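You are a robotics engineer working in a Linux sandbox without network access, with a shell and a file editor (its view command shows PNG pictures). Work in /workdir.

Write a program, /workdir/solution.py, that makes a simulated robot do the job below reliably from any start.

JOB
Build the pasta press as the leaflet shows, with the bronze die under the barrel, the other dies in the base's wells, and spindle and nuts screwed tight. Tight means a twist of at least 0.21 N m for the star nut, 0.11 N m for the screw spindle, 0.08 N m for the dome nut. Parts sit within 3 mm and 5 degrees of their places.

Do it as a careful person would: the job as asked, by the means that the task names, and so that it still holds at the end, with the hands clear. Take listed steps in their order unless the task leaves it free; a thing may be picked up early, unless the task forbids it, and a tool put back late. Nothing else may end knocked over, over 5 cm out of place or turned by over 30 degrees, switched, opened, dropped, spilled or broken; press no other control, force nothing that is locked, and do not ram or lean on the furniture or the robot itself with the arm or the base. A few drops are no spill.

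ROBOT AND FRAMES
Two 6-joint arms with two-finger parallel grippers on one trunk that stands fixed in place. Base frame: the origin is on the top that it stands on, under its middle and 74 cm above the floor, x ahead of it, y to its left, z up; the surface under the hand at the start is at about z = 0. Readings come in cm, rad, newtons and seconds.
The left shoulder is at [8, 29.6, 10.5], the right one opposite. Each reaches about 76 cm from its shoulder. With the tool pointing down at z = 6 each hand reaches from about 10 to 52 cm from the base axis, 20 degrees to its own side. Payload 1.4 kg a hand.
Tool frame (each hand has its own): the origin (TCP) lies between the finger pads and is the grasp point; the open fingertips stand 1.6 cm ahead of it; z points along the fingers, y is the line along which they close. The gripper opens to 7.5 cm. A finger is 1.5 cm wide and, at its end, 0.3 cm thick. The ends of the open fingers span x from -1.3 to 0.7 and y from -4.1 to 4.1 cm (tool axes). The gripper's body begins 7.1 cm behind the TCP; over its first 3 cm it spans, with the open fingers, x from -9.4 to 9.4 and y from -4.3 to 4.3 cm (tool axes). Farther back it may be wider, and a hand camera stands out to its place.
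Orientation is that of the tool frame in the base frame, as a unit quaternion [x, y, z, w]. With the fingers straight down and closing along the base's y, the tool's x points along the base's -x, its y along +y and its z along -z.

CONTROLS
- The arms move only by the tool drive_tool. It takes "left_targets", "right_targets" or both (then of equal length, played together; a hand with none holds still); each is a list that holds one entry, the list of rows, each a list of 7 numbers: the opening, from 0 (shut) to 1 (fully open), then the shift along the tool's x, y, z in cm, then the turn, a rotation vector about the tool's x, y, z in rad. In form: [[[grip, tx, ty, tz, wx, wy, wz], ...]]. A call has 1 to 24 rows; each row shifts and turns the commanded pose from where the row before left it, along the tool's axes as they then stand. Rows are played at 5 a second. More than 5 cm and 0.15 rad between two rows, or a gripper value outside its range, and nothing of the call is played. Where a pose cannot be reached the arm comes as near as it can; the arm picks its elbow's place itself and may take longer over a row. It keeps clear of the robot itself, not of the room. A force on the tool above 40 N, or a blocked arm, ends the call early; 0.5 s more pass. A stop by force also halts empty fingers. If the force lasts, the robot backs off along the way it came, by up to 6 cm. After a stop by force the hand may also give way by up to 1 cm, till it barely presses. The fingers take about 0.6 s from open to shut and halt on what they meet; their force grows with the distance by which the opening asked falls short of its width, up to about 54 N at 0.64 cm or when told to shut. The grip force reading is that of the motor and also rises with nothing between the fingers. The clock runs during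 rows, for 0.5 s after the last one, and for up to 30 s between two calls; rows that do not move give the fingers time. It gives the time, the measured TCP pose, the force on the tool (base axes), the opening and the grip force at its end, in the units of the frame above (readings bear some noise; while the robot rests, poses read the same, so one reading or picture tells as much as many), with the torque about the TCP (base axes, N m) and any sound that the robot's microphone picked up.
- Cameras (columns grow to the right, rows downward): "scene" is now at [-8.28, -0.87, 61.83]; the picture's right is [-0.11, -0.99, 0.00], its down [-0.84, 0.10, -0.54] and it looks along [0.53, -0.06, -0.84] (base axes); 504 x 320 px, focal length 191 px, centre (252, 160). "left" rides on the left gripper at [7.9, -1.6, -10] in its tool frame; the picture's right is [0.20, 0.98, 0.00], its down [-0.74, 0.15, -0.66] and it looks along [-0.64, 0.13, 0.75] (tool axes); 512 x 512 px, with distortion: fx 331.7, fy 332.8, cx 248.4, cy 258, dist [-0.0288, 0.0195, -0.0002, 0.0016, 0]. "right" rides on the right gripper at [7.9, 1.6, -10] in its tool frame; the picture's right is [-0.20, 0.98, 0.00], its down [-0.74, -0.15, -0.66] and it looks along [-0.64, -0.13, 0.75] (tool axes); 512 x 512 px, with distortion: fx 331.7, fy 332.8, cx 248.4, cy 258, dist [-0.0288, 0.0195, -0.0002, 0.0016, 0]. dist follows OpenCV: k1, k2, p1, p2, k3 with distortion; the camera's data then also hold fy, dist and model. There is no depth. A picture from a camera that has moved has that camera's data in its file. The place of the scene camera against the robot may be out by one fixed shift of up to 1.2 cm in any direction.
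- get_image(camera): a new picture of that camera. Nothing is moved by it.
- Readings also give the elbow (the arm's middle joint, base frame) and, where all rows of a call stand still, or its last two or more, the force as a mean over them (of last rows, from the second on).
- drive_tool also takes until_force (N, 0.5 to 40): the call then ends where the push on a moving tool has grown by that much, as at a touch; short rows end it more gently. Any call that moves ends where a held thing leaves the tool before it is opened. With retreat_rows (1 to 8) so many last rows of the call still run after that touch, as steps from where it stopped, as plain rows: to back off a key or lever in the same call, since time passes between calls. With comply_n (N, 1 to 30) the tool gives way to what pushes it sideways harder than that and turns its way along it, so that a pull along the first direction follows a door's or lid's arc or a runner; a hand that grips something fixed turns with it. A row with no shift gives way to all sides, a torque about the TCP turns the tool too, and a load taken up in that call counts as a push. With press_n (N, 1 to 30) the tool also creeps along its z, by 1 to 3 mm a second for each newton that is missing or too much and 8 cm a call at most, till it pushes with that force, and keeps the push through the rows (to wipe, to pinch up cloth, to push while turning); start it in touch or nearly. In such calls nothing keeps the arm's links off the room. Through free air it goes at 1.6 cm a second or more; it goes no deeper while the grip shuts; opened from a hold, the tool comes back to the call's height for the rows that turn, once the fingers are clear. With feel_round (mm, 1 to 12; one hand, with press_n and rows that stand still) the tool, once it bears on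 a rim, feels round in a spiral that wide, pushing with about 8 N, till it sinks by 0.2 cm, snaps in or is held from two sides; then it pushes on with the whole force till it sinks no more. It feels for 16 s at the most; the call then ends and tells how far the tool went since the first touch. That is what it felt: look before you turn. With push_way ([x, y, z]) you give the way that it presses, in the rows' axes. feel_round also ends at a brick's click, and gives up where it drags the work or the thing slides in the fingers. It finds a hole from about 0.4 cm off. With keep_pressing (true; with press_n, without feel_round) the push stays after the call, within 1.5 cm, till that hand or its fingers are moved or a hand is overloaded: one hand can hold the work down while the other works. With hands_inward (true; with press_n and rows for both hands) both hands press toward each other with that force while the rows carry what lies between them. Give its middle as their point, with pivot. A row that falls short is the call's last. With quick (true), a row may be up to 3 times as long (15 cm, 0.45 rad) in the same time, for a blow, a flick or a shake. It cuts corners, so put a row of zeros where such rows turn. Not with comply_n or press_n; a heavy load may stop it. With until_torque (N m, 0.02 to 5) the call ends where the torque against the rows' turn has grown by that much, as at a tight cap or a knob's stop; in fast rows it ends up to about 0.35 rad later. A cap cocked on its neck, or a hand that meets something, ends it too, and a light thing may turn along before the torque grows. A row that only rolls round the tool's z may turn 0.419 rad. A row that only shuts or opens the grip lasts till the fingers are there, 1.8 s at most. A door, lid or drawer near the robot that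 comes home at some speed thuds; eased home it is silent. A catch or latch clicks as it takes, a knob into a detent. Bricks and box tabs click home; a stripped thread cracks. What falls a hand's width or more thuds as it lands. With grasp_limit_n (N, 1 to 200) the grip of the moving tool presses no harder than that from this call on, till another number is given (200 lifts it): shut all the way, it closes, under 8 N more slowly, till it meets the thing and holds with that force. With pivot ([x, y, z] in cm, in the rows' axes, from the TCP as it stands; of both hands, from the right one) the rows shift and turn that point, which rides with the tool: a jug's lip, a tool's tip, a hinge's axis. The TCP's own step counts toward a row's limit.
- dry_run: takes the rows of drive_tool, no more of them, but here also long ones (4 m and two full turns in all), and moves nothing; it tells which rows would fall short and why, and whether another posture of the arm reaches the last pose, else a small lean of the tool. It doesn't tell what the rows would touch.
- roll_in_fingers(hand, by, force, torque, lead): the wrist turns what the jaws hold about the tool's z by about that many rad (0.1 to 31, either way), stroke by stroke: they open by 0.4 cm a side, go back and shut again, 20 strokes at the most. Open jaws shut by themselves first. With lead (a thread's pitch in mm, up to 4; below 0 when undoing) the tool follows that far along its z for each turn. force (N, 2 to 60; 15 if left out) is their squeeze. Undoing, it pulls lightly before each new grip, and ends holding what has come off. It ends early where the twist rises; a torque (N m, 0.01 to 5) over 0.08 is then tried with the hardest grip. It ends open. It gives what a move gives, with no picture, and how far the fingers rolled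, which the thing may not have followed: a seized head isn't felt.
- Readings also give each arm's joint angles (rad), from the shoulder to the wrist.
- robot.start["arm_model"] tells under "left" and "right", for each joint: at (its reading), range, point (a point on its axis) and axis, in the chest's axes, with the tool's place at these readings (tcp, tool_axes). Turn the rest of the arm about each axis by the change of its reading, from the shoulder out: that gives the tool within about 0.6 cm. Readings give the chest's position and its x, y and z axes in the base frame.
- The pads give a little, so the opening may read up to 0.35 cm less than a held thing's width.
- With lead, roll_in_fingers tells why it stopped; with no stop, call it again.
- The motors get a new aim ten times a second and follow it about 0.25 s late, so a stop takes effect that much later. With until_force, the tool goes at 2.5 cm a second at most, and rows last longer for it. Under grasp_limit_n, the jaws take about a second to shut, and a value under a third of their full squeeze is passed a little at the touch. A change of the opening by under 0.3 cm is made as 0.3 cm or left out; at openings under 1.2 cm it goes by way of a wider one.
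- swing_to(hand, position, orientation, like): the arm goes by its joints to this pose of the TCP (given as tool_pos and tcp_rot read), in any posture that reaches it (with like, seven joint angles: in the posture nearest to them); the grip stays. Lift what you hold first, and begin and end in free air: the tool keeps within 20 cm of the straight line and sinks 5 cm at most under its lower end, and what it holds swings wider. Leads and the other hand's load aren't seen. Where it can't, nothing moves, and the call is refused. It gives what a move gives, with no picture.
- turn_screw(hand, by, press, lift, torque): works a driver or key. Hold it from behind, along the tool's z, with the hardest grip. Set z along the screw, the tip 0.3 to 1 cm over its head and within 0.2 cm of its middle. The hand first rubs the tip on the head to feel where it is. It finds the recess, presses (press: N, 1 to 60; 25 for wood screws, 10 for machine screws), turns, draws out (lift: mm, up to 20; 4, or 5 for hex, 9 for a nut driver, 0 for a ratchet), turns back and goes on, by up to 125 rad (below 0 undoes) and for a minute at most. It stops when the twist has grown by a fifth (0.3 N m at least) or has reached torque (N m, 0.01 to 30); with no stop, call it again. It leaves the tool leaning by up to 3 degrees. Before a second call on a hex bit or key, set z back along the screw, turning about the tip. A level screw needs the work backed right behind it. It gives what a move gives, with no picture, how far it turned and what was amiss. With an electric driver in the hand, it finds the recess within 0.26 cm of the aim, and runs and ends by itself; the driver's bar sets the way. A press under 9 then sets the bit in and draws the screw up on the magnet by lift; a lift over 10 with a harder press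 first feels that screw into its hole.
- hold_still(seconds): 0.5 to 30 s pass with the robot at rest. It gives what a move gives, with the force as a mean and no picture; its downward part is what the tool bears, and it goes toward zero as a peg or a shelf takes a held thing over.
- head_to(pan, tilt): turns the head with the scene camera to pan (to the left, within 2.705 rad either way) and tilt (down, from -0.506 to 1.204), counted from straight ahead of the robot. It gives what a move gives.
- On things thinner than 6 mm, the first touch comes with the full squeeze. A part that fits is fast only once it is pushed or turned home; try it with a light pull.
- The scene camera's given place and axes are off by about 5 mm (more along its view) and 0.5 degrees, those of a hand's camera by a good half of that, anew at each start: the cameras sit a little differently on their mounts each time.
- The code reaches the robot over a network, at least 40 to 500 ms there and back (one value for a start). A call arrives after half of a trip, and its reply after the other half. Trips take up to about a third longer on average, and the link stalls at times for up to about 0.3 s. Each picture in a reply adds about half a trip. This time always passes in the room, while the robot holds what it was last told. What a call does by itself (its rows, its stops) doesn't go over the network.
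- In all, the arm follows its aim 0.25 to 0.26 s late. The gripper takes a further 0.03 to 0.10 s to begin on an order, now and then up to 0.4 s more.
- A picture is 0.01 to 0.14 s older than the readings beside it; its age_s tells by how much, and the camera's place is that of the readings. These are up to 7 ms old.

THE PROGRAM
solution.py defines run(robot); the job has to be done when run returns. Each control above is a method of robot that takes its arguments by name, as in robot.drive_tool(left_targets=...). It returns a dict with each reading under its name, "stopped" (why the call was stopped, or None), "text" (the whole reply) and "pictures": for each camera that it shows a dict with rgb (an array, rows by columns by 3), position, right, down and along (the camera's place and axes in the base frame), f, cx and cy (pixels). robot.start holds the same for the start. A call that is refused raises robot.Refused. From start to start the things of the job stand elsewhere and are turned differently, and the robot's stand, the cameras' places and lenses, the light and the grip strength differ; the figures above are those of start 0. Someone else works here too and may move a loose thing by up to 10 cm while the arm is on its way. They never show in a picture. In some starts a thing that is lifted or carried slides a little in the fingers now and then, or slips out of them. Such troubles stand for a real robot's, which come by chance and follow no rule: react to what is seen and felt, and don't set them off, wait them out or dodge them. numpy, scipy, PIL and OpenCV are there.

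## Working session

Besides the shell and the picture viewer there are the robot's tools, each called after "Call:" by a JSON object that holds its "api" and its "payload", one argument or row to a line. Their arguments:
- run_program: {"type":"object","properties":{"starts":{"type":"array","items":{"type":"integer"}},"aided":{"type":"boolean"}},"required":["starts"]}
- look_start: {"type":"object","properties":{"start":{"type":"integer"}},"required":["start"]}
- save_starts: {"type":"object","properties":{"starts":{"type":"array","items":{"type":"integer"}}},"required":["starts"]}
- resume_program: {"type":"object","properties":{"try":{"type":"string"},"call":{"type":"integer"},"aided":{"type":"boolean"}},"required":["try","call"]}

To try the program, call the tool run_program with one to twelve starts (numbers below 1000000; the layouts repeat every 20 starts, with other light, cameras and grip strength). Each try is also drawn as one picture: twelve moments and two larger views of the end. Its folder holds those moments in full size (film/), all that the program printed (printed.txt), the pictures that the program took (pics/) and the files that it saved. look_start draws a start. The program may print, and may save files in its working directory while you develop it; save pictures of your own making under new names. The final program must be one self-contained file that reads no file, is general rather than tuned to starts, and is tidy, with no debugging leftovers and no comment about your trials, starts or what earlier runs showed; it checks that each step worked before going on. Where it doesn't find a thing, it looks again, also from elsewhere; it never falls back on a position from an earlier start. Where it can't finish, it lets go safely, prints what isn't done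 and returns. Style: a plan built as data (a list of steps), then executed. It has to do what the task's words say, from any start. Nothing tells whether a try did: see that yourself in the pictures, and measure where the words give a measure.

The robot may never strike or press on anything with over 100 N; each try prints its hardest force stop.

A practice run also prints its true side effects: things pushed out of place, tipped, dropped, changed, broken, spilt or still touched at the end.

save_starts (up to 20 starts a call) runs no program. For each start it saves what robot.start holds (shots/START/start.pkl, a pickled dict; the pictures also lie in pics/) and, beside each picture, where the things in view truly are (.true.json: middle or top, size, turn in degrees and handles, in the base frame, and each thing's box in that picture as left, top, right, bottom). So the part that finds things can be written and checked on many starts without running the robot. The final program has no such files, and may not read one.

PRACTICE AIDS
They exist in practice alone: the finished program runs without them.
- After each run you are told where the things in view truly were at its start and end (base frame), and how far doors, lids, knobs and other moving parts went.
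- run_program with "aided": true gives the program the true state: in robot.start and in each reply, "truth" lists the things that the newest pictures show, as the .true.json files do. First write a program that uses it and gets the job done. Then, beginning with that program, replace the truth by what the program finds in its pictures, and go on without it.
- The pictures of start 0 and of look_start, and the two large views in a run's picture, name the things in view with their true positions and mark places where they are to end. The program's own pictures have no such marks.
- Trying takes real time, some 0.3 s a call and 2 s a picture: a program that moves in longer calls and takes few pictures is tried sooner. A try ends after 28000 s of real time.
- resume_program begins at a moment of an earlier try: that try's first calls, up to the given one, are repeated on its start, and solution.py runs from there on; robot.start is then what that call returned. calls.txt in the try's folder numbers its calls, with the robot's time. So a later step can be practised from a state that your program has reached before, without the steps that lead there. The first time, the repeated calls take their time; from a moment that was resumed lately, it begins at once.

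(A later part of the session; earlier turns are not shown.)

```bash
cd /workdir; sed -n 225,383p src/50_arm.py
```

```text
        q = None if q is None else q - self.error
        return q if leeway(q) > 0.02 else None

    def reach(self, T):
        q = self.solve(T)
        if q is None:
            raise Trouble(f'the {self.name} arm cannot reach that far')
        return q

    def finger_edges(self):
        lines = []
        for near, (thickness, back) in FINGER_EDGES.items():
            def at(x, y, z):
                return x, (y + self.width / 2) * near * self.side, z
            outer = [at(x, y, z) for x, y, z in zip((0.65, 0.85, 0.85), thickness, (1.46, -1.48, -4.9))]
            inner = [at(0.65, 0, 1.46)] + [at(x, 0, z) for x, z in zip(back, (1.46, -1.48, -4.9))]
            path = outer[::-1] + inner
            lines += [Solid('line', *p, *q) for p, q in zip(path, path[1:])]
        return lines

    def link_balls(self, q):
        """The tool's pose, and balls for the upper arm, the forearm, the wrist and the hand's motor and camera."""
        T, points, axes = self.chain(q)
        links = LINK_BALLS[:, :5] @ np.vstack([points[1:5], -self.side * axes[4]])
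        return T, np.vstack([np.column_stack([links, LINK_BALLS[:, 5]]), carry(T, HAND_BALLS * [1, self.side, 1, 1])])

    def body(self, q, width, loaded=True):
        """Balls round the arm and its load, and fine ones for the fingers and the load alone."""
        T, links = self.link_balls(q)
        coarse, fine = [COARSE_BALLS], jaws(FINGER_POINTS, width)
        if self.load and loaded:
            fine.append(apply(self.load.relative, self.load.kind.skin))
            coarse.append(np.insert(fine[-1][::3], 3, 1.0, 1))
        fine = np.vstack(fine)
        links[:, 3] += np.minimum(ALLOWANCE * norm(links[:, :3] - T[:3, 3]), 1.0)
        return Body(links, carry(T, np.vstack(coarse)), carry(T, np.column_stack([fine, ALLOWANCE * norm(fine)])))

    def hides(self, points, eye, q=None, width=None, grow=0.08):
        """Which points the arm hides from an eye."""
        T, balls = self.link_balls(self.q if q is None else q)
        local, seen_from = apply(inv(T), points), apply(inv(T), eye)
        hidden = behind(RAIL_PLANES, local, seen_from, 2 * grow)
        half = [0, (self.width if width is None else width) / 2, 0]
        for s in BOTH:
            for planes in FINGER_PLANES:
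                hidden |= behind(planes, local * [1, s, 1] - half, seen_from * [1, s, 1] - half, grow)
        if norm(seen_from - self.lens[:3, 3]) < 3:
            balls = balls[:len(LINK_BALLS) - 7]
        way, to_balls = points - eye, balls[:, :3] - eye
        part = np.clip(way @ to_balls.T / (way ** 2).sum(1)[:, None], 0, 1)
        return hidden | (norm(part[..., None] * way[:, None] - to_balls) < balls[:, 3]).any(1)

    # The moves.

    def lead(self, q):
        """The command that brings the joints to these readings."""
        lag, droop = friction(self.side, q)
        return q + self.heading * lag - droop + self.trim

    def row(self, T):
        """The row that takes the command to a pose, rounded as the robot plays it."""
        step = twist(inv(self.command) @ T)
        step = np.append(step[:3].round(2), step[3:].round(4))
        self.command = self.command @ pose(Rotation.from_rotvec(step[3:]).as_matrix(), step[:3])
        return [float(self.grip)] + step.tolist()

    def follow(self, path, grips=None, **options):
        """Moves through joint readings, about one a row, each command leading by what friction holds back."""
        rows, at = [], joints_for(self.side, self.command)
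        for q, self.grip in zip(path, grips or [self.grip] * len(path)):
            self.heading = np.clip(self.heading + (q - self.goal) / 0.001, -1, 1)
            self.goal = q
            lead = np.clip(self.lead(q), JOINT_LOW + 0.002, JOINT_HIGH - 0.002)
            step = twist(inv(self.command) @ chain(self.side, lead)[0])
            count = max(norm(step[:3]) / 4.6, norm(step[3:]) / (0.3 if options.get('quick') else 0.14))
            rows += [self.row(chain(self.side, part)[0]) for part in np.linspace(at, lead, int(count) + 2)[1:]]
            at = lead
        for first in range(0, len(rows), 24):
            reply = self.robot.drive_tool(**{self.name + '_targets': [rows[first:first + 24]]}, **options)
            self.note(reply)
            if reply['stopped'] or any('out of reach' in key for key in reply):
                self.command, self.goal = self.reading, self.q.copy()
                self.heading, self.trim, self.adrift = np.zeros(6), np.zeros(6), True
                raise Halted(f"the {self.name} arm {reply['stopped'] or 'fell short'}")
        return reply

    def realign(self):
        """Sets the command anew, which a stop has left known only roughly."""
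        T = chain(self.side, self.lead(self.goal))[0]
        position, orientation = T[:3, 3].round(2), Rotation.from_matrix(T[:3, :3]).as_quat().round(4)
        self.note(self.robot.swing_to(hand=self.name, position=position.tolist(), orientation=orientation.tolist(),
                                      like=np.insert(self.goal, 2, 0).tolist()))
        self.command, self.adrift = pose(Rotation.from_quat(orientation).as_matrix(), position), False

    def set_width(self, width):
        return self.follow([self.goal] * 2, [width / FULL_WIDTH] * 2)

    def paced(self, waypoints, pace=lambda q: 2.0):
        """Readings along straight lines in joint space, at most pace(q) apart, easing into ends and corners."""
        corners = [self.goal]
        for q in waypoints:
            corners += list(np.linspace(corners[-1], q, int(sweep(q - corners[-1]) / 1.5) + 2)[1:])
        corners = np.array(corners)[np.append(True, sweep(np.diff(corners, axis=0)) > 1e-6)]
        if len(corners) < 3:
            return corners[-1:]
        steps = sweep(np.diff(corners, axis=0))
        bends = sweep(np.diff(np.diff(corners, axis=0) / steps[:, None], axis=0))
        speeds = [0.4] + [min(pace(q), 1.5 / (bend + 0.1)) for q, bend in zip(corners[1:], bends)] + [0.4]
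        marks = np.append(0, np.cumsum(steps))
        speeds = np.sqrt((np.square(speeds) + 2.0 * np.abs(marks[:, None] - marks)).min(1))
        times = np.append(0, np.cumsum(2 * steps / (speeds[1:] + speeds[:-1])))
        rows = np.linspace(0, times[-1], int(times[-1]) + 2)[1:]
        return np.column_stack([np.interp(rows, times, joint) for joint in corners.T])

    def line(self, T, step=1.0):
        """Joint readings along the straight line from the goal to a tool pose."""
        start = self.chain(self.goal)[0]
        move = twist(inv(start) @ T)
        count = int(max(norm(move[:3]), 20 * norm(move[3:])) / step) + 1
        return [self.reach(start @ pose(Rotation.from_rotvec(move[3:] * t).as_matrix(), move[:3] * t))
                for t in np.linspace(0, 1, count + 1)[1:]]

    def slide(self, T, step=1.0, **options):
        """Moves the tool along a straight line, step cm a row."""
        path = self.line(T, step)
        return self.follow(path + path[-1:], **options)

    def move(self, x=0.0, y=0.0, z=0.0, step=1.0, **options):
        """Shifts the goal along the world's axes."""
        return self.slide(shift(x, y, z) @ self.chain(self.goal)[0], step, **options)

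    def approach(self, T, tolerance):
        """Comes to a pose with every joint moving as it must to go on downward.

        Friction then holds each joint back alike each time, so that what is missed can be trimmed away.
        """
        q, onward = self.reach(T), self.reach(shift(z=-0.5) @ T)
        heading = np.where(onward >= q, 1.0, -1.0)
        back = (onward - q) * 0.6 + 0.9 * heading * friction(self.side, q)[0]
        q = q + BACKLASH * (heading - self.heading)
        for gain in (0.75, 0.5, 0.4):
            self.follow([q - back * share for share in (1, 1, 1, 0.7, 0.45, 0.25, 0.1, 0, 0)])
            self.trim = self.trim + gain * (q - self.q)
            miss = self.pose[:3, 3] - T[:3, 3]
            log('   approach', 10 * miss)  # DEBUG
            if norm(miss / tolerance) < 1:
                break

    def wiggle(self, radius):
        """Circles round the goal, out to a radius and back."""
        T = self.chain(self.goal)[0]
        sizes = radius * np.sin(np.linspace(0.3, np.pi, 22))
        self.follow([self.reach(shift(*size * way) @ T) for size, way in zip(sizes, np.tile(ring(7), (4, 1)))])

    def rise(self):
        """Lifts the hand straight out of whatever stands round it, leaning it as the height demands."""
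        T, _, axes = chain(self.side, self.goal)
        self.follow(self.paced([joints_for(self.side, nudge(T, np.append([0, 0, lift], -lean * axes[1]), T[:3, 3]))
                                for lift, lean in ((3, 0.09), (9, 0.45), (12, 0.62))]))
```

```bash
cd /workdir; sed -n 1,135p src/60_world.py
```

```text
# ---------------------------------------------------------------- the table as the robot knows it

# Shares of a thing's edges that show in a picture.
GONE = 0.3         # below this it has left its place
SEEN = 0.42        # above this it is at its place
FOUND = 0.58       # above this it counts as found where a hand searches for it
FOUND_AFAR = 0.67  # the same for the head
MOVED = 0.65       # above this it may be believed to have moved a little
CLEAR = 0.75       # above this no better fit is sought

ROOMY = 1.6   # the room that an arm keeps on its way
ORIGIN = np.zeros(3)
RAY = np.array([0, -0.26, 0.966])  # in a hand camera's axes: the middle of what the fingers leave free
PAD = shift(z=0.9)                 # the middle of what the fingers hold, in the tool's frame
SLIDE = np.array([0.4, 0.03, 0.4, 0.01, 0.1, 0.01])  # how far a part may slide in the fingers, about the pad
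GRID = np.array([[(x, y, 0.0) for y in np.arange(-72, 73, CELL)] for x in np.arange(-2, 80, CELL)])
CELLS = GRID.reshape(-1, 3)
AHEAD = ring(24)[np.arange(-4, 5)]  # the ways in which the fence closes the table off
BULKY = ('base', 'rack', 'leaflet')  # no hand searches while one of these is unknown

Trial = namedtuple('Trial', 'jacobian spread fit')


class World:
    """The arms and the things: looking at them, and finding ways between them."""

    def __init__(self, robot):
        self.robot, self.belief = robot, Belief()
        self.arms = [Arm(robot, self.belief, name) for name in SIDES]
        self.head, self.gaze = Frame(self.belief, None, np.eye(4), np.zeros(6)), None
        self.bounds, self.mirages = np.zeros(len(AHEAD)), []
        self.random = np.random.default_rng(0)
        self.inventory = [Thing(self.belief, name) for name in ON_TABLE]
        for name, *place in RACK:
            thing = Thing(self.belief, name)
            thing.put(self.the('rack'), shift(*place), standing(thing.kind, 0.05))
            thing.lost = False
            self.inventory.append(thing)

    def other(self, arm):
        return self.arms[arm is self.arms[0]]

    def the(self, name):
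        return next(thing for thing in self.inventory if thing.name == name)

    @property
    def things(self):
        """The things whose places are known."""
        return [thing for thing in self.inventory if not (thing.lost or thing.root.lost)]

    @property
    def missing(self):
        return [thing for thing in self.inventory if thing.lost]

    def near(self, point, radius):
        return [thing for thing in self.things if norm(thing.middle[:2] - point[:2]) < radius + thing.kind.radius]

    # Looking.

    def look(self, arm):
        """A view from a hand. Its open fingers tell where the camera sits on it."""
        picture = self.robot.get_image(camera=arm.name)['pictures'][arm.name]
        arm.note_camera(picture)
        view = View(picture, arm.camera)
        if arm.width > FULL_WIDTH - 0.1 and arm.calibrations < 6:
            noise = np.diag([0.05, 0.05, 0.05, 0.004, 0.004, 0.004]) ** 2
            trial = self.trial(view, arm, arm.finger_edges(), arm.pose[:3, 3], noise,
                               lambda points: np.zeros(len(points), bool))
            arm.calibrations += self.believe(view, trial)
        return view

    def look_down(self, gaze):
        """A view from the head at a pan and a tilt."""
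        if gaze != self.gaze:
            self.robot.head_to(pan=gaze[0], tilt=gaze[1])
        picture = self.robot.get_image(camera='scene')['pictures']['scene']
        if gaze != self.gaze:
            self.head.put(None, camera_pose(picture), [0.6, 0.6, 0.8, 0.008, 0.008, 0.008])
        self.gaze = gaze
        return View(picture, self.head)

    def trial(self, view, frame, shape, pivot, noise, hidden):
        """The best fit of a shape to a view that the belief allows."""
        view.pose = view.camera.pose
        jacobian = frame.jacobian(pivot) - view.camera.jacobian(pivot)
        spread = self.belief.spread(jacobian, noise)
        fit = Match(view, shape, frame.pose, spread, pivot, hidden).best()
        return Trial(jacobian, spread, fit._replace(share=0.0) if fit.count and fit.z @ fit.z > 40 else fit)

    def believe(self, view, trial):
        """Corrects the belief by a fit, if enough of the shape showed."""
        if trial.fit.count < 20 or trial.fit.share <= SEEN:
            return False
        self.belief.update(*trial)
        view.pose = view.camera.pose
        return True

    def slack(self, thing):
        """How a thing may have moved unnoticed: in the fingers, on the table or on another thing."""
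        if thing.parent in self.arms:
            return lever(inv(thing.relative) @ PAD, ORIGIN) @ np.diag(SLIDE)
        if thing.parent is None:
            return standing(thing.kind, 0.6, 0.08, 0)
        if thing.thread is not None:
            return standing(thing.kind, 0.01, 0.3, 0.3)
        return np.diag([0.25, 0.25, 0.4, 0.05, 0.05, 0.05])

    def observe(self, views, thing):
        """Fits a thing to some views, one by one. Returns the fits."""
        fits = []
        for view in views:
            ray = thing.middle - view.eye
            noise = np.diag([0.02, 0.02, 0.02, 0.004, 0.004, 0.004]) ** 2
            noise[:3, :3] += np.outer(ray, ray) * 0.006 ** 2
            trial = self.trial(view, thing, thing.kind.lines or thing.kind.shape, thing.middle, noise,
                               self.cover(view.eye, [thing]))
            self.believe(view, trial)
            fits.append(trial.fit)
        return fits

    def examine(self, views, thing, suspect=False):
        """Observes a thing; tells the best share of its edges that showed, or None if it is out of sight.

        A suspect, or a big thing that fits badly, has moved by its slack if that fits clearly better.
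        """
        before = self.belief.save()
        fits = self.observe(views, thing)
        share, count = pooled(fits)
        if count >= 20 and share < (CLEAR if suspect else 0.5 * (thing.parent is None and count > 80)):
            best, needed = self.belief.save(), max(share + 0.1, MOVED)
            for order in permutations(views):
                self.belief.restore(before)
                thing.loosen(self.slack(thing))
```

```bash
cd /workdir; cat src/70_planner.py src/75_scout.py
```

```text
# ---------------------------------------------------------------- choosing grasps

# hold is the tool's pose in the thing's frame; turn is the thing's turn at the place where it goes,
# and swing is how far it can be screwed in from there.
Grasp = namedtuple('Grasp', 'cost arm tilt width hold turn swing')
# spot is the pose on the table by way of which the thing has to go, if any.
Plan = namedtuple('Plan', 'cost thing grasp spot')
# A stroke turns a thing clockwise, by size, from the turn start.
Stroke = namedtuple('Stroke', 'arm hold opening start size')
TURNING = 0.9  # the room beside a thing for each finger, as the hand swings back round it
RUN_UP, OVERRUN = 0.06, 0.04  # by which a hand may swing past the start and the end of a stroke
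AWKWARD = 3.5  # the cost of a grasp above which a way round is sought
TURNS = np.radians(np.arange(0, 360, 10))
TABLE_TILTS = (30, 40, 47, 20, 10, 0, -10)  # for a thing that only moves about the table


def hold_for(kind, tilt, grip):
    height = kind.tips + 0.65 * np.cos(np.radians(tilt)) + 0.68 * np.sin(np.radians(tilt))
    return aim((grip.x, grip.y, height), grip.azimuth, tilt) @ inv(PAD)


def lift_for(thing):
    """How far above its grasp a hand first comes to a thing."""
    return 2.0 if thing.root.name == 'base' else max(5.0, thing.kind.height - thing.kind.tips + 1.5)


def opening(grip, room):
    return min(FULL_WIDTH, grip.width + 2 * room)


class Planner:
    """Finds the arm and the grasp by which a thing gets from where it is to a place."""

    def __init__(self, world):
        self.world = world
        self.chosen, self.failed = [], []  # each grasp as its thing, arm and tilt
        self.shyness = 0.0                 # of the arms' roots; it grows with each failure

    def blame(self):
        """Makes the grasp that was chosen last, and its arm, less welcome for that thing."""
        self.failed += self.chosen

    def strain(self, arm, tool, heights, width, obstacles, limit=np.inf):
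        """How awkward a tool pose is at these heights above it; infinite if it cannot be had."""
        readings = [arm.solve(shift(z=height) @ tool) for height in heights]
        least = min(leeway(q) for q in readings)
        if least < 0.06:
            return np.inf
        cost = np.exp(-least / 0.1) + 0.25 * (readings[0][4] - np.pi / 2) ** 2 + 0.05 * readings[0][5] ** 2
        crowding = 0.0
        for q in readings:
            if cost + crowding >= limit:
                return np.inf
            body = arm.body(q, width, loaded=False)
            gaps = body.gaps(obstacles)
            if gaps.min() < 0.03 or body.elbow_room < 0.5:
                return np.inf
            guard = guard_room(arm.side, q, width, self.world.other(arm).rest, np.sign(readings[0] - readings[-1]))
            if guard < -0.3:
                return np.inf
            crowding = max(crowding, 1.2 * np.exp(-gaps[1:] / 0.45).sum() + 3 * np.exp((self.shyness - guard) / 0.45))
        return cost + crowding

    def best_turn(self, arm, place, hold, turns, heights, width, obstacles):
        """The least strain of a hold over some turns of a place about its own axis, and that turn."""
        best = (np.inf, 0.0)
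        for turn in turns:
            tool = place @ upright(yaw=turn) @ hold
            best = min(best, (self.strain(arm, tool, heights, width, obstacles, best[0]), turn))
        return best

    def swing(self, arm, place, hold, heights, width, obstacles):
        """The widest range of turns through which a hold can screw a thing: its start and its size."""
        turns = np.radians(np.arange(0, 360, 6))
        free = [self.strain(arm, place @ upright(yaw=turn) @ hold, heights, width, obstacles, 2.4) < 2.4
                for turn in turns]
        runs = [(np.roll(free, -k - 1)[::-1].tolist() + [False]).index(False) for k in range(len(turns))]
        return turns[np.argmax(runs)] - RUN_UP, (max(runs) - 1) * turns[1] - RUN_UP - OVERRUN

    def stroke(self, thing, place, heights, at_hand):
        """The best way to screw a thing that stands on its thread, if need be with the arm that is not at hand."""
        kind, obstacles, strokes = thing.kind, self.world.obstacles([thing]), []
        for arm in self.world.arms:
            for tilt in (40, 50, 60, 30, 70):
                hold = hold_for(kind, tilt, kind.grips[0])
                width = opening(kind.grips[0], TURNING)
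                strokes.append(Stroke(arm, hold, width, *self.swing(arm, place, hold, heights, width, obstacles)))
        best = max(strokes, key=lambda stroke: min(stroke.size, 2.1) + 0.25 * (stroke.arm is at_hand))
        if best.size < 0.3:
            raise Trouble(f'no hand can turn the {thing.name}')
        return best

    def direct(self, thing, source, place, heights, screwed=False):
        """The best grasp that takes a thing at source and lowers it to place from these heights, or None."""
        kind, obstacles = thing.kind, self.world.obstacles([thing])
        turns = TURNS[::len(TURNS) // kind.fold] if kind.fold else TURNS
        best, size = Grasp(np.inf, *[None] * 6), 0.0
        tilts, grips = (TABLE_TILTS, kind.grips + kind.spare) if place[2, 3] < 0.5 else (kind.tilts, kind.grips)
        off_table = shift(z=max(0.12 - kind.tips - source[2, 3], 0))
        for rank, tilt in enumerate(tilts):
            for arm in self.world.arms:
                for grip in grips:
                    hold = off_table @ hold_for(kind, tilt, grip)
                    cost = 0.12 * rank + 0.1 * abs(grip.y) * (grip in kind.spare)
                    cost += sum(0.3 + 0.3 * (failed[2] == tilt) for failed in self.failed if failed[:2] == (thing, arm))
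                    if cost < best.cost:
                        strain, taken = self.best_turn(arm, source, hold, turns, (0, lift_for(thing)),
                                                       opening(grip, 0.8), obstacles)
                        cost += strain
                    if cost >= best.cost:
                        continue
                    if screwed:
                        put, size = self.swing(arm, place, hold, heights, opening(grip, 0.4), obstacles)
                        cost += 1.5 / size if size > 0.6 else np.inf
                    else:
                        strain, put = self.best_turn(arm, place, hold, turns if kind.fold == 2 else TURNS, heights,
                                                     opening(grip, 0.4), obstacles)
                        cost += strain
                    if cost < best.cost:
                        best = Grasp(cost, arm, tilt, grip.width, upright(yaw=taken) @ hold, put - taken, size)
        return best if best.arm else None

    def free_spots(self, thing):
        """Places on the table, in front of and beside the press, with room round them; the best first."""
        base, obstacles = self.world.the('base').pose, self.world.obstacles([thing])
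        spots = apply(base, [(x, y, 0) for x in range(-24, 5, 4) for y in range(-30, 31, 4)])
        room = obstacles.gaps(np.insert(spots + [0, 0, 0.5], 3, thing.kind.radius, 1)).min(0)
        worth = np.minimum(room, 7) - 0.3 * norm(spots - [24, 0, 0])
        return [spots[k] for k in np.argsort(-worth) if room[k] > 1.5]

    def staged(self, thing, place, heights, screwed):
        """A plan that puts a thing down where another grasp can take it on to place."""
        best = Plan(np.inf, thing, None, None)
        for rank, spot in enumerate(self.free_spots(thing)[:14]):
            for yaw in TURNS[:18:3] if thing.kind.fold == 2 else [0.0]:
                stage = upright(*spot, yaw)
                second = self.direct(thing, stage, place, heights, screwed)
                first = second and second.cost < best.cost and self.direct(thing, thing.pose, stage, (0, 5))
                if first and first.cost + second.cost < best.cost:
                    best = Plan(first.cost + second.cost, thing, first, stage)
            if best.cost < 3 + 0.3 * rank:
                break
        return best

    def choose(self, step, things, place):
        """The best plan that brings one of these things to the place of a step."""
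        if not things:
            raise Trouble(f'the {step.part} is missing')
        self.shyness = 0.4 * sum(failed[0] in things for failed in self.failed)
        grasps = [self.direct(thing, thing.pose, place, step.heights, step.pitch > 0) for thing in things]
        plans = [Plan(grasp.cost if grasp else np.inf, thing, grasp, None) for thing, grasp in zip(things, grasps)]
        if min(plan.cost for plan in plans) > AWKWARD:
            plans += [self.staged(thing, place, step.heights, step.pitch > 0) for thing in things
                      if thing.kind.stands and thing.root.name != 'base']
        best = min(plans, key=lambda plan: plan.cost + (plan.spot is not None))
        if not best.grasp:
            raise Trouble(f'no hand can bring the {step.part} to its place')
        self.chosen = [(best.thing, best.grasp.arm, best.grasp.tilt)]
        return best

    def spot_for(self, grasp):
        """A pose on the table to which a hand can bring what it holds."""
        arm, thing, obstacles = grasp.arm, grasp.arm.load, self.world.obstacles()
        for spot in self.free_spots(thing):
            strain, turn = self.best_turn(arm, shift(*spot), inv(thing.relative), TURNS, (0.6, 3),
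                                          opening(grasp, 0.4), obstacles)
            if strain < 2.4:
                return upright(*spot, turn)
        raise Trouble(f'no place to put the {thing.name} down')


# ---------------------------------------------------------------- getting about and finding things

GAZES = ((0.0, 1.03), (0.45, 0.95), (-0.45, 0.95), (0.0, 0.8))  # pans and tilts of the head
SEARCH_VIEWS = 12


class Scout:
    """Brings the arms from place to place and keeps track of the things."""

    def __init__(self, robot):
        self.world = World(robot)

    def park(self, arm):
        if sweep(arm.goal - arm.rest) > 1:
            self.world.travel(arm, arm.rest)

    def park_both(self):
        first, second = self.world.arms
        with suppress(Blocked):  # the second may be in its way
            self.park(first)
        self.park(second)
        self.park(first)

    def go(self, arm, goal, busy=(), width=None):
        """Brings an arm to joint readings; the other arm makes way for them, and for those in busy."""
        world, other = self.world, self.world.other(arm)
        try:
            if any(world.apart(arm, q, other.q) < ROOMY for q in [goal, *busy]):
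                self.park(other)
            world.travel(arm, goal, width)
        except Blocked:
            log('blocked')  # DEBUG
            self.park_both()
            world.travel(arm, goal, width)

    def glance(self, arms, thing):
        """Looks at a thing and its neighbours from these hands; tells the share of each that is in sight."""
        world = self.world
        shares = world.study([world.look(arm) for arm in arms], world.near(thing.middle, 9), thing)
        return {other: share for other, share in shares.items() if share is not None}

    def inspect(self, arms, thing):
        """A glance that makes sure that the thing, and what stands on the table round it, are at their places."""
        for other, share in self.glance(arms, thing).items():
            if share < (SEEN if other is thing else GONE * (other.parent is None)) and other.name != 'leaflet':
                if other.name not in BULKY and other.parent not in self.world.arms:
                    self.world.forget(other)
                raise Trouble(f'the {other.name} is not where it should be')

    def overview(self):
        """Parks the arms and goes over the table with the head. Tells which cells it has seen."""
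        world, seen = self.world, False
        self.park_both()
        for gaze in GAZES:
            view = world.look_down(gaze)
            world.review(view)
            seen = seen | world.open_cells(view)
            if not any(world.the(name).lost for name in BULKY):
                break
        if world.the('base').lost or world.the('rack').lost:
            raise Trouble('the base or the rack is nowhere to be seen')
        return seen

    def peer(self, point, arms):
        """Goes over the table round a point with the first of these hands that can. Tells which cells it has seen."""
        world, points = self.world, point + np.vstack([7 * ring(8), ORIGIN])
        for arm in arms:
            try:
                goal = world.vantage(arm, points, (24, 42), lambda eye: (eye - point)[2] / norm(eye - point) ** 1.5,
                                     [thing for thing in world.near(point, 0) if thing.name != 'leaflet'], [world.other(arm).q])
                self.go(arm, goal)
            except Blocked:
                continue
            view = world.look(arm)
            world.review(view)
            return world.open_cells(view)
        return False

    def search(self):
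        """Looks for all that is missing: where it was last, then where it has been looked for least."""
        world = self.world
        hope = np.where(self.overview(), 0.1, 1.0) * np.exp(-(norm(CELLS - world.the('base').middle) / 45) ** 2)
        clues = [thing for thing in world.missing if thing.pose[:2, 3].any()]
        for thing in clues:
            hope *= 1 + 30 * np.exp(-(norm(CELLS - thing.middle) / 14) ** 2)
        for _ in range(SEARCH_VIEWS):
            if all(thing.name == 'leaflet' for thing in world.missing):
                return
            hope *= world.free_cells()
            likeliest = np.argmax(cv2.GaussianBlur(hope.reshape(GRID.shape[:2]), (0, 0), 3).ravel() * (hope > 0))
            point = clues.pop().middle if clues else CELLS[likeliest]
            log('search', [thing.name for thing in world.missing], point)  # DEBUG
            seen = self.peer(point, sorted(world.arms, key=lambda arm: norm(arm.foot[:3, 3] - point)))
            hope *= np.where(seen, 0.1, 1.0) * np.where(norm(CELLS - point) < 7, 0.3, 1.0)

    def survey(self):
        """Finds the things. Looking at some of them from each hand also tells the errors of that arm."""
        world = self.world
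        for arm in world.arms:
            arm.rise()
        self.overview()
        for arm in world.arms:
            things = [thing for thing in world.things if thing.parent is None and thing.name != 'leaflet']
            base = world.the('base').pose[:3, 3]
            outermost = min(things, key=lambda thing: arm.side * thing.middle[1]).pose[:3, 3]
            for point in np.linspace(outermost, base, 3):
                self.peer(point, [arm])
            self.park(arm)
        if world.missing:
            self.search()
```

```bash
cd /workdir; cat src/80_job.py
```

```text
# ---------------------------------------------------------------- handling the parts

HOVER = 0.5  # how far above its entry a part is lined up
SLIP = np.array([0.12, 0.02, 0.12, 0.004, 0.03, 0.004])  # how a part may sit in the fingers, about the pad
SETTLED = np.array([0.07, 0.07, 0.05, 0.005, 0.005, 0.01])  # how a part lies on its seat
AIMS = [ORIGIN, ORIGIN, *0.11 * ring(5)[[0, 2, 4, 1, 3]]]  # at which a part is tried, from the middle of its entry


class Fitter(Scout):
    """Takes parts and puts them in their places."""

    def __init__(self, robot):
        super().__init__(robot)
        self.planner = Planner(self.world)
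        self.grasp = None  # by which a part is held

    def seat(self, step, turn=0.0, height=0.0):
        """The pose of a part at a height above its seat."""
        return self.world.the(step.onto).pose @ shift(*step.seat) @ upright(z=height, yaw=turn)

    def miss(self, step, thing):
        """How far a part is from its seat: sideways, in height, and in tilt."""
        T = inv(self.seat(step)) @ thing.pose
        return norm(T[:2, 3]), T[2, 3], norm(T[:2, 2])

    def height(self, step, thing):
        return self.miss(step, thing)[1]

    def tool(self, step, height, offset=ORIGIN):
        """The pose of the tool that holds its part at a height above the seat."""
        return shift(*offset) @ self.seat(step, self.grasp.turn, height) @ inv(self.grasp.arm.load.relative)

    # Taking and letting go.

    def hover(self, thing, grasp):
        """Brings the open hand over a thing and looks. Tells whether the grasp can still be had."""
        arm, heights, width = grasp.arm, (0, lift_for(thing)), opening(grasp, 0.8)
        low, high = (arm.reach(shift(z=height) @ thing.pose @ grasp.hold) for height in heights)
        self.go(arm, high, [low], width)
        thing.loosen(standing(thing.kind, 0.1, 0.02, 0))
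        self.inspect([arm], thing)
        return self.planner.strain(arm, thing.pose @ grasp.hold, heights, width, self.world.obstacles([thing])) < np.inf

    def take(self, thing, grasp):
        """Comes down on a thing and shuts the fingers. From then on it rides with the hand, midway between them."""
        arm = grasp.arm

        def tool(height):
            return shift(z=height) @ thing.pose @ grasp.hold
        arm.slide(tool(lift_for(thing) - 1))
        arm.slide(tool(1.0))
        self.inspect([arm], thing)
        arm.approach(tool(0), [0.2, 0.2, 0.12])
        arm.set_width(0)
        log('gripped', arm.width, 'off', twist(inv(tool(0)) @ arm.pose))  # DEBUG
        if abs(arm.width - grasp.width) > 0.6:
            self.world.forget(thing)
            raise Trouble(f'the fingers missed the {thing.name}')
        relative = inv(arm.pose) @ thing.pose
        thing.home, thing.thread = (thing.parent, thing.relative), None
        thing.put(arm, shift(y=-(relative @ grasp.hold @ PAD)[1, 3]) @ relative, np.zeros(6))
        arm.load, self.grasp = thing, grasp
        self.doubt_hold(SLIP + [0, 0.03, 0, 0.01, 0, 0.01])

    def doubt_hold(self, spread=SLIP):
        thing = self.grasp.arm.load
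        thing.loosen(lever(inv(thing.relative) @ PAD, ORIGIN) @ np.diag(spread))

    def let_go(self, parent, relative, spread):
        arm, width = self.grasp.arm, opening(self.grasp, 0.4)
        arm.load.put(parent, relative, spread)
        arm.load = self.grasp = None
        arm.set_width(width)

    def set_down(self, spot):
        """Stands the held thing on the table."""
        arm, thing = self.grasp.arm, self.grasp.arm.load

        def tool(height):
            return shift(z=height) @ spot @ inv(thing.relative)
        self.go(arm, arm.reach(tool(3)), [arm.reach(tool(0))])
        self.doubt_hold()
        self.glance([arm], thing)
        arm.slide(tool(0.8))
        arm.slide(tool(-0.1), step=0.3)
        self.let_go(None, upright(*thing.pose[:2, 3], 0, yaw_of(thing.pose)), standing(thing.kind, 0.2, 0.05))
        self.inspect([arm], thing)

    def candidates(self, step):
        """The parts that a step may use: one that is at the press already, or else the loose ones."""
        loose = [thing for thing in self.world.things if thing.name == step.part and not thing.mounted]
        return [thing for thing in loose if thing.root.name == 'base'] or loose

    def fetch(self, step):
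        """Ends with a part of this step in a hand that can put it in place."""
        for _ in range(6):
            _, thing, grasp, spot = self.planner.choose(step, self.candidates(step), self.seat(step))
            log('grasp', grasp.arm.name, grasp.cost, grasp.tilt, spot is not None)  # DEBUG
            if not self.hover(thing, grasp):
                continue
            lift, at_press = lift_for(thing), thing.root.name == 'base'
            self.take(thing, grasp)
            if not at_press:
                grasp.arm.move(z=lift, step=0.8)
            if spot is None:
                return
            self.set_down(spot @ upright(yaw=grasp.turn))
        raise Trouble(f'no hand gets hold of the {step.part}')

    # Fitting.

    def post_watcher(self, step, readings):
        """Brings the other hand to where it sees the part and its entry from the side. Returns the hands that look."""
        world, arm = self.world, self.grasp.arm
        watcher, skin = world.other(arm), arm.load.kind.skin[arm.load.kind.skin[:, 2] < 2.5]
        points = apply(self.seat(step, self.grasp.turn, step.entry + HOVER),
                       np.concatenate([skin, skin[skin[:, 2] < 0.1] - [0, 0, HOVER + 0.3]]))
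        middle = points.mean(0)
        own = (arm.chain(readings[0])[0] @ arm.camera.relative)[:3, 3] - middle

        def merit(eye):
            ray = eye - middle
            across = norm(np.cross(own / norm(own), ray / norm(ray)))
            return across ** 2 / norm(ray) * np.exp(-3 * (ray[2] / norm(ray) - 0.35) ** 2)
        try:
            goal = world.vantage(watcher, points, (18, 30), merit, [arm.load, world.the(step.onto)], readings + [arm.q],
                                 lambda eye: arm.hides(points, eye, readings[0]))
            world.travel(watcher, goal, FULL_WIDTH)
        except Blocked:
            log('no watcher')  # DEBUG
            return [arm]
        return [arm, watcher]

    def line_up(self, step, eyes, offset):
        """Brings the held part to just above its entry."""
        arm, thing, height = self.grasp.arm, self.grasp.arm.load, step.entry + HOVER
        self.doubt_hold()
        self.inspect(eyes, thing)
        for _ in range(3):
            arm.approach(self.tool(step, height, offset), [0.08, 0.08, 0.2])
            self.inspect(eyes, thing)
            miss = twist(inv(shift(*offset) @ self.seat(step, self.grasp.turn, height)) @ thing.pose)
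            log('miss', miss, 'sd', self.world.doubt(thing, self.world.the(step.onto)))  # DEBUG
            if norm(miss[:2]) < 0.1 and norm(miss[3:5]) < 0.02 and (thing.kind.fold != 2 or abs(miss[5]) < 0.01):
                break

    def guided(self, step):
        """Whether the held part has gone onto or into its guide."""
        arm, thing = self.grasp.arm, self.grasp.arm.load
        aside, height, _ = self.miss(step, thing)
        if aside > 1.5 or height > step.entry + 0.3:
            return False
        if height < step.entry - 0.55:
            return True
        if not step.pitch:
            return aside < 0.15 and height < step.short + 0.28
        arm.slide(self.tool(step, step.entry + 0.8), step=0.5)
        log('lifted', self.height(step, thing) - step.entry)  # DEBUG
        return self.height(step, thing) < step.entry + 0.25  # a thread that has taken holds it back

    def present(self, step):
        """Carries the held part to its entry and starts it there. Returns the hands that look at it."""
        arm, thing, turn = self.grasp.arm, self.grasp.arm.load, self.grasp.turn
        busy = [arm.reach(self.tool(step, height)) for height in step.heights[::-1]]
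        if step.pitch:
            busy += [arm.solve(self.seat(step, turn - size, step.short) @ inv(thing.relative)) for size in (0.5, 1.0)]
        busy = [q for q in busy if q is not None]
        self.go(arm, busy[0], busy)
        eyes = self.post_watcher(step, busy)
        depth = max(step.entry - 0.9, step.end)
        for offset in AIMS:
            self.line_up(step, eyes, offset)
            arm.move(z=depth - self.height(step, thing), step=0.25)
            log('in', self.height(step, thing) - depth)  # DEBUG
            if self.height(step, thing) > max(depth + 0.25, step.short + 0.1):
                arm.wiggle(0.25)
                log('wiggled', self.height(step, thing) - depth)  # DEBUG
            self.doubt_hold()
            self.inspect(eyes, thing)
            log('seen', twist(inv(self.seat(step, turn, depth)) @ thing.pose))  # DEBUG
            if self.guided(step):
                return eyes
        raise Trouble(f'the {thing.name} does not go in')

    def lower(self, step):
        """Slides the held part down its guide, to where it is let go or its thread takes."""
        arm, thing = self.grasp.arm, self.grasp.arm.load
        if self.height(step, thing) > step.end + 1.1:
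            arm.slide(self.tool(step, step.end + 0.7), step=0.6, until_force=15)
        if self.height(step, thing) > step.end + 0.2:
            arm.slide(self.tool(step, step.end), step=0.3)
        if self.height(step, thing) > step.short + 0.4:
            arm.wiggle(0.2)
        log('down', twist(inv(self.seat(step, self.grasp.turn, step.short)) @ thing.pose))  # DEBUG
        if self.height(step, thing) > step.short + 0.7:
            raise Trouble(f'the {thing.name} sticks on its way down')

    def seated(self, step, thing):
        aside, height, tilt = self.miss(step, thing)
        return aside < 0.27 and abs(height) < 0.3 and tilt < 0.075

    def mount(self, step, thing):
        """Notes that a part is in its place for good."""
        place = inv(self.world.the(step.onto).pose) @ thing.pose
        thing.put(self.world.the(step.onto), upright(*place[:2, 3], step.seat[2], yaw_of(place)),
                  standing(thing.kind, 0.04, 0.005))
        thing.mounted = True
        self.world.the('base').loosen(standing(KINDS['base'], 0.03, 0.003, 0))

    def bring(self, step):
        """Ends with a part held at the end of its guide. Returns the hands that look at it."""
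        if not self.grasp:
            self.fetch(step)
        eyes = [self.grasp.arm] if self.guided(step) else self.present(step)
        self.lower(step)
        return eyes

    def insert(self, step):
        """Does a step without a thread."""
        placed = [thing for thing in self.candidates(step) if not self.grasp and self.seated(step, thing)]
        if not placed:
            eyes = self.bring(step)
            arm, placed = self.grasp.arm, [self.grasp.arm.load]
            in_place = self.world.the(step.onto), shift(*step.seat) @ upright(yaw=self.grasp.turn), SETTLED
            self.let_go(*in_place)
            self.world.back_off(arm)
            self.inspect(eyes, placed[0])
            log('check', np.array(self.miss(step, placed[0])))  # DEBUG
            if not self.seated(step, placed[0]):
                placed[0].put(*in_place)
                self.world.forget(placed[0])  # so that it is looked at afresh, from elsewhere
                raise Trouble(f'the {step.part} does not seem to sit right')
        self.mount(step, placed[0])


# ---------------------------------------------------------------- screwing

SWIFT, BRISK, GENTLE = 0.29, 0.24, 0.1  # turns for each row


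def eased(count):
    """Shares of a way, up to 1, for a move that takes count rows at full speed, but starts and ends gently."""
    steps = np.array([0.5] + [1] * int(count) + [0.5])
    return np.cumsum(steps) / steps.sum()


class Screwer(Fitter):
    """Turns threaded parts by strokes: the whole hand swings round the thread's axis."""

    def arc(self, step, stroke, height, turns):
        """The joint readings for some turns of a stroke."""
        return [stroke.arm.reach(self.seat(step, turn, height) @ stroke.hold) for turn in turns]

    def turned(self, step, stroke):
        """How far the hand has come in a stroke."""
        middle = self.seat(step, stroke.start - stroke.size / 2)
        return stroke.size / 2 - yaw_of(inv(middle) @ stroke.arm.pose @ inv(stroke.hold))

    def twist_felt(self, step, arm):
        """The twist about the thread's axis as last read, with the arm's own friction."""
        return arm.torque[2] + np.cross((arm.pose - self.seat(step))[:3, 3] / 100, arm.force)[2]

    def swing_back(self, step, stroke, height):
        """Swings the open fingers back past the start of a stroke and up to it, so that the arm has no slack."""
        arm, size = stroke.arm, self.turned(step, stroke) + RUN_UP
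        turns = np.append(RUN_UP - size * (1 - eased(abs(size) / SWIFT)), RUN_UP * np.array([1, 0.5, 0]))
        path = [arm.goal] + self.arc(step, stroke, height, stroke.start + turns)
        arm.follow(path, [stroke.opening / FULL_WIDTH] * len(path), quick=True)
        arm.trim = arm.trim + 0.6 * (arm.goal - arm.q)

    def twist_on(self, step, stroke, height, brisk):
        """Turns the part in the fingers through a stroke. Tells whether its twist ended that."""
        turns = stroke.start - stroke.size * eased(stroke.size / (BRISK if brisk else GENTLE))
        try:
            stroke.arm.follow(self.arc(step, stroke, height, turns), quick=bool(brisk),
                              until_torque=0.36 if brisk else 0.24)
        except Halted:
            return True
        return False

    def tighten(self, step, stroke, height, idle):
        """Turns on by little steps till the twist is well over tight, or stays over it while the fingers slip.

        Tells whether it came to that.
        """
        done, spare = self.turned(step, stroke), [0.0] * 4
        for turn in stroke.start - np.arange(done + 0.02, min(done + 0.3, stroke.size + OVERRUN), 0.02):
            stroke.arm.follow(self.arc(step, stroke, height, [turn] * 2))
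            spare.append(self.twist_felt(step, stroke.arm) - idle - step.tight)
            log('   more', np.degrees(self.turned(step, stroke) - done), self.twist_felt(step, stroke.arm), idle)  # DEBUG
            if spare[-1] > 0.14 and spare[-2] > 0 or min(spare[-4:]) > 0.07:
                return True
        return False

    def reckon(self, step, thing, stroke):
        """Notes how far a stroke has brought a part down its thread."""
        turned = self.turned(step, stroke)
        thing.thread -= step.pitch * turned / (2 * np.pi)
        thing.put(self.world.the(step.onto), shift(*step.seat) @ upright(z=max(thing.thread, 0), yaw=stroke.start - turned),
                  standing(thing.kind, 0.03, 0.3, 0.08))

    def start_thread(self, step):
        """Sets a part on its thread and turns it as far as the hand that has brought it can. Returns part and hand."""
        eyes = self.bring(step)
        arm, thing = self.grasp.arm, self.grasp.arm.load
        stroke = Stroke(arm, inv(thing.relative), 0.0, self.grasp.turn, min(self.grasp.swing, 1.0))
        self.twist_on(step, stroke, step.end, brisk=False)
        self.let_go(None, thing.pose, np.zeros(6))
        thing.thread = step.short
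        self.reckon(step, thing, stroke)
        self.inspect(eyes, thing)
        log('started', np.array(self.miss(step, thing)))  # DEBUG
        return thing, arm

    def run_down(self, step, thing, stroke):
        """Screws a part on, stroke by stroke. Tells whether it got tight."""
        world, arm, frictions = self.world, stroke.arm, [0.12]
        lead = step.pitch * stroke.size / (2 * np.pi)
        for count in range(int((max(thing.thread, 0) + 3 * step.pitch) / lead)):
            height = max(thing.thread, 0)
            if count % 6 == 0:
                world.study([world.look(arm)], [other for other in world.near(thing.middle, 9) if other is not thing])
            self.swing_back(step, stroke, height)
            arm.follow([arm.goal], [0.0])
            if abs(arm.width - thing.kind.grips[0].width) > 0.7:
                world.forget(thing)
                raise Trouble(f'the fingers missed the {thing.name}')
            stopped = self.twist_on(step, stroke, height, brisk=height > lead + 0.3 * step.pitch)
            log('   turned', count, stopped, np.degrees(self.turned(step, stroke)), thing.thread, self.twist_felt(step, arm))  # DEBUG
            frictions += [] if stopped else [self.twist_felt(step, arm)]
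            tight = stopped and self.tighten(step, stroke, height, np.clip(np.median(frictions), 0.08, 0.25))
            self.reckon(step, thing, stroke)
            if tight:
                return True
        return False

    def screw(self, step):
        """Does a step with a thread."""
        begun = [thing for thing in self.candidates(step) if thing.thread is not None and thing.root.name == 'base']
        thing, arm = (begun[0], None) if begun else self.start_thread(step)
        stroke = self.planner.stroke(thing, self.seat(step), (0, step.short), arm)
        log('stroke', stroke.arm.name, np.degrees(np.arccos(-stroke.hold[2, 2])), np.degrees(stroke.size))  # DEBUG
        busy = self.arc(step, stroke, max(thing.thread, 0), stroke.start - np.linspace(0, stroke.size, 6))
        self.go(stroke.arm, busy[0], busy, stroke.opening)
        tight = self.run_down(step, thing, stroke)
        stroke.arm.set_width(stroke.opening)
        self.world.back_off(stroke.arm)
        self.glance([stroke.arm], thing)
        log('check', np.array(self.miss(step, thing)), thing.thread)  # DEBUG
        if not tight:
            thing.thread = None
            raise Trouble(f'the {thing.name} does not get tight')
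        if self.height(step, thing) > 0.35:
            raise Trouble(f'the {thing.name} binds before it is down')
        self.mount(step, thing)


# ---------------------------------------------------------------- the whole job

TRIES = 6


class Job(Screwer):
    """Carries out steps, and sets right what goes wrong in them."""

    def do(self, step):
        for failures in range(TRIES):
            try:
                if failures:
                    self.recover(step, failures)
                return self.screw(step) if step.pitch else self.insert(step)
            except (Trouble, self.world.robot.Refused) as trouble:
                print(f'{step.part}: {trouble}')
                log('TROUBLE', trouble)  # DEBUG
                self.planner.blame()
        raise Trouble(f'the {step.part} failed {TRIES} times')

    def free_fingers(self, step):
        """Opens fingers that are shut on nothing or on a part of the press, and takes note of a part that has fallen."""
        if self.grasp:
            arm, thing = self.grasp.arm, self.grasp.arm.load
            arm.set_width(0)
            if arm.width < self.grasp.width - 0.7:
                self.let_go(*self.landing(step, thing), standing(thing.kind, 0.2))
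                thing.lost = True
        for arm in self.world.arms:
            if arm.grip == 0 and not arm.load:
                arm.set_width(min(arm.width + 1.6, FULL_WIDTH))

    def landing(self, step, thing):
        """The parent and the pose that a part most likely has once it has fallen from where it was held."""
        parent, relative = thing.home
        if self.miss(step, thing)[0] < 0.6:
            return self.world.the(step.onto), shift(*step.seat) @ upright(z=step.short * (step.pitch > 0), yaw=self.grasp.turn)
        if parent and norm((parent.pose @ relative - thing.pose)[:2, 3]) < 2:
            return parent, relative
        return None, upright(*thing.pose[:2, 3], 0, yaw_of(thing.pose))

    def recover(self, step, failures):
        """Makes ready for another try: looks at everything anew, and gives up a hold that has not served."""
        self.free_fingers(step)
        if self.grasp and self.guided(step):
            return
        self.search()
        if self.grasp and failures > 1 and self.grasp.arm.load.kind.stands:
            self.set_down(self.planner.spot_for(self.grasp))

    def withdraw(self, step):
        """Lets go of whatever is held and takes the hands away."""
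        self.free_fingers(step)
        if self.grasp and self.guided(step):
            self.let_go(*self.landing(step, self.grasp.arm.load), np.zeros(6))
        elif self.grasp:
            self.set_down(self.planner.spot_for(self.grasp))
        self.park_both()


def run(robot):
    job, done = Job(robot), 0
    try:
        job.survey()
        for step in PLAN:
            log('STEP', done, step.part)  # DEBUG
            job.do(step)
            done += 1
        print('The press is built.')
    except (Trouble, robot.Refused) as trouble:
        print(f'Stopped, as {trouble}. Not done:', ', '.join(step.part for step in PLAN[done:]))
    try:
        job.withdraw(PLAN[min(done, len(PLAN) - 1)])
    except (Trouble, robot.Refused) as trouble:
        print(f'The hands are not clear, as {trouble}.')
```

```bash
cd /workdir; cat tmp/g2.py; ls runs/029_start157 runs/029_start149; grep -n "out of reach" runs/029_start157/log.txt | cut -c1-500 | head; grep -n "out of reach" runs/029_start149/log.txt | cut -c1-500 | head
```

```text
from looks import *
def parts(side,q,width,oq):
    T=chain(side,q)[0]; near,root=(side,q) if side*T[1,3]<0 else (-side,oq); foot=shift(6,-30*near); sh=foot@upright(yaw=near*root[0])
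    b=carry(T,np.vstack([np.insert(np.vstack(jaws(HULL_POINTS,width)),3,0,1),HAND_BALLS*[1,side,1,1]])); out=[]
    for f,g in zip((foot,sh,sh@pose(ry(root[1]),(2,0,10.5))),GUARDS):
        d=distance(g,apply(inv(f),b[:,:3]))-b[:,3]; k=d.argmin(); out.append(f'{d[k]:.2f} {apply(inv(f),b[k,:3]).round(1)}')
    return out
run,a,b=sys.argv[1],int(sys.argv[2]),int(sys.argv[3]); C=calls(run)
rd=lambda r,h:pose(Rotation.from_quat(r[h+'_tcp_rot']).as_matrix(),r[h+'_tool_pos']); cmd={h:rd(C[0][2],h) for h in SIDES}
for nm,kw,r,n in C[1:]:
    if nm=='swing_to': cmd[kw['hand']]=pose(Rotation.from_quat(kw['orientation']).as_matrix(),kw['position'])
    for h,o in permutations(SIDES):
        rows=kw.get(h+'_targets',[[]])[0]
        for i,row in enumerate(rows):
            cmd[h]=cmd[h]@pose(Rotation.from_rotvec(row[4:]).as_matrix(),row[1:4]); q=joints_for(SIDES[h],cmd[h]); oq=joints_for(SIDES[o],rd(r,o))
            if a<=n<=b and guard_room(SIDES[h],q,r[h+'_grip_width'],oq)<.9: print(n,i+1,cmd[h][:3,3],r[h+'_grip_width'],parts(SIDES[h],q,r[h+'_grip_width'],oq),round(oq[0],2))
        if rows and (r['stopped'] or any('out of' in k for k in r)): cmd[h]=rd(r,h); a<=n<=b and print('  STOP',r[h+'_tool_pos'],[r[k] for k in r if 'out of' in k])
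runs/029_start149:
calls.pkl
calls.txt
film
film.png
log.txt
looks.pkl
pics
printed.txt
solution.py

runs/029_start157:
calls.pkl
calls.txt
film
film.png
log.txt
looks.pkl
pics
printed.txt
solution.py
st
292:  89  243.4 NOTE left hand out of reach, approached as far as the arm can row 4 (row 4: the arm would meet the robot's body; short by 0.8 cm and 0.0 rad)
325: 102  284.2 NOTE left hand out of reach, approached as far as the arm can row 3 (row 3: the arm would meet the robot's body; short by 0.7 cm and 0.0 rad)
358: 114  316.8 NOTE left hand out of reach, approached as far as the arm can row 4 (row 4: the arm would meet the robot's body; short by 0.8 cm and 0.0 rad)
391: 126  353.5 NOTE left hand out of reach, approached as far as the arm can row 3 (row 3: the arm would meet the robot's body; short by 0.6 cm and 0.0 rad)
305:  48  187.2 NOTE right hand out of reach, approached as far as the arm can row 21 (row 21: the arm would meet the robot's body; short by 1.0 cm and 0.052 rad)
307:  52  195.1 NOTE right hand out of reach, approached as far as the arm can row 3 (row 3: the arm would meet the other arm; short by 0.8 cm and 0.017 rad)
```

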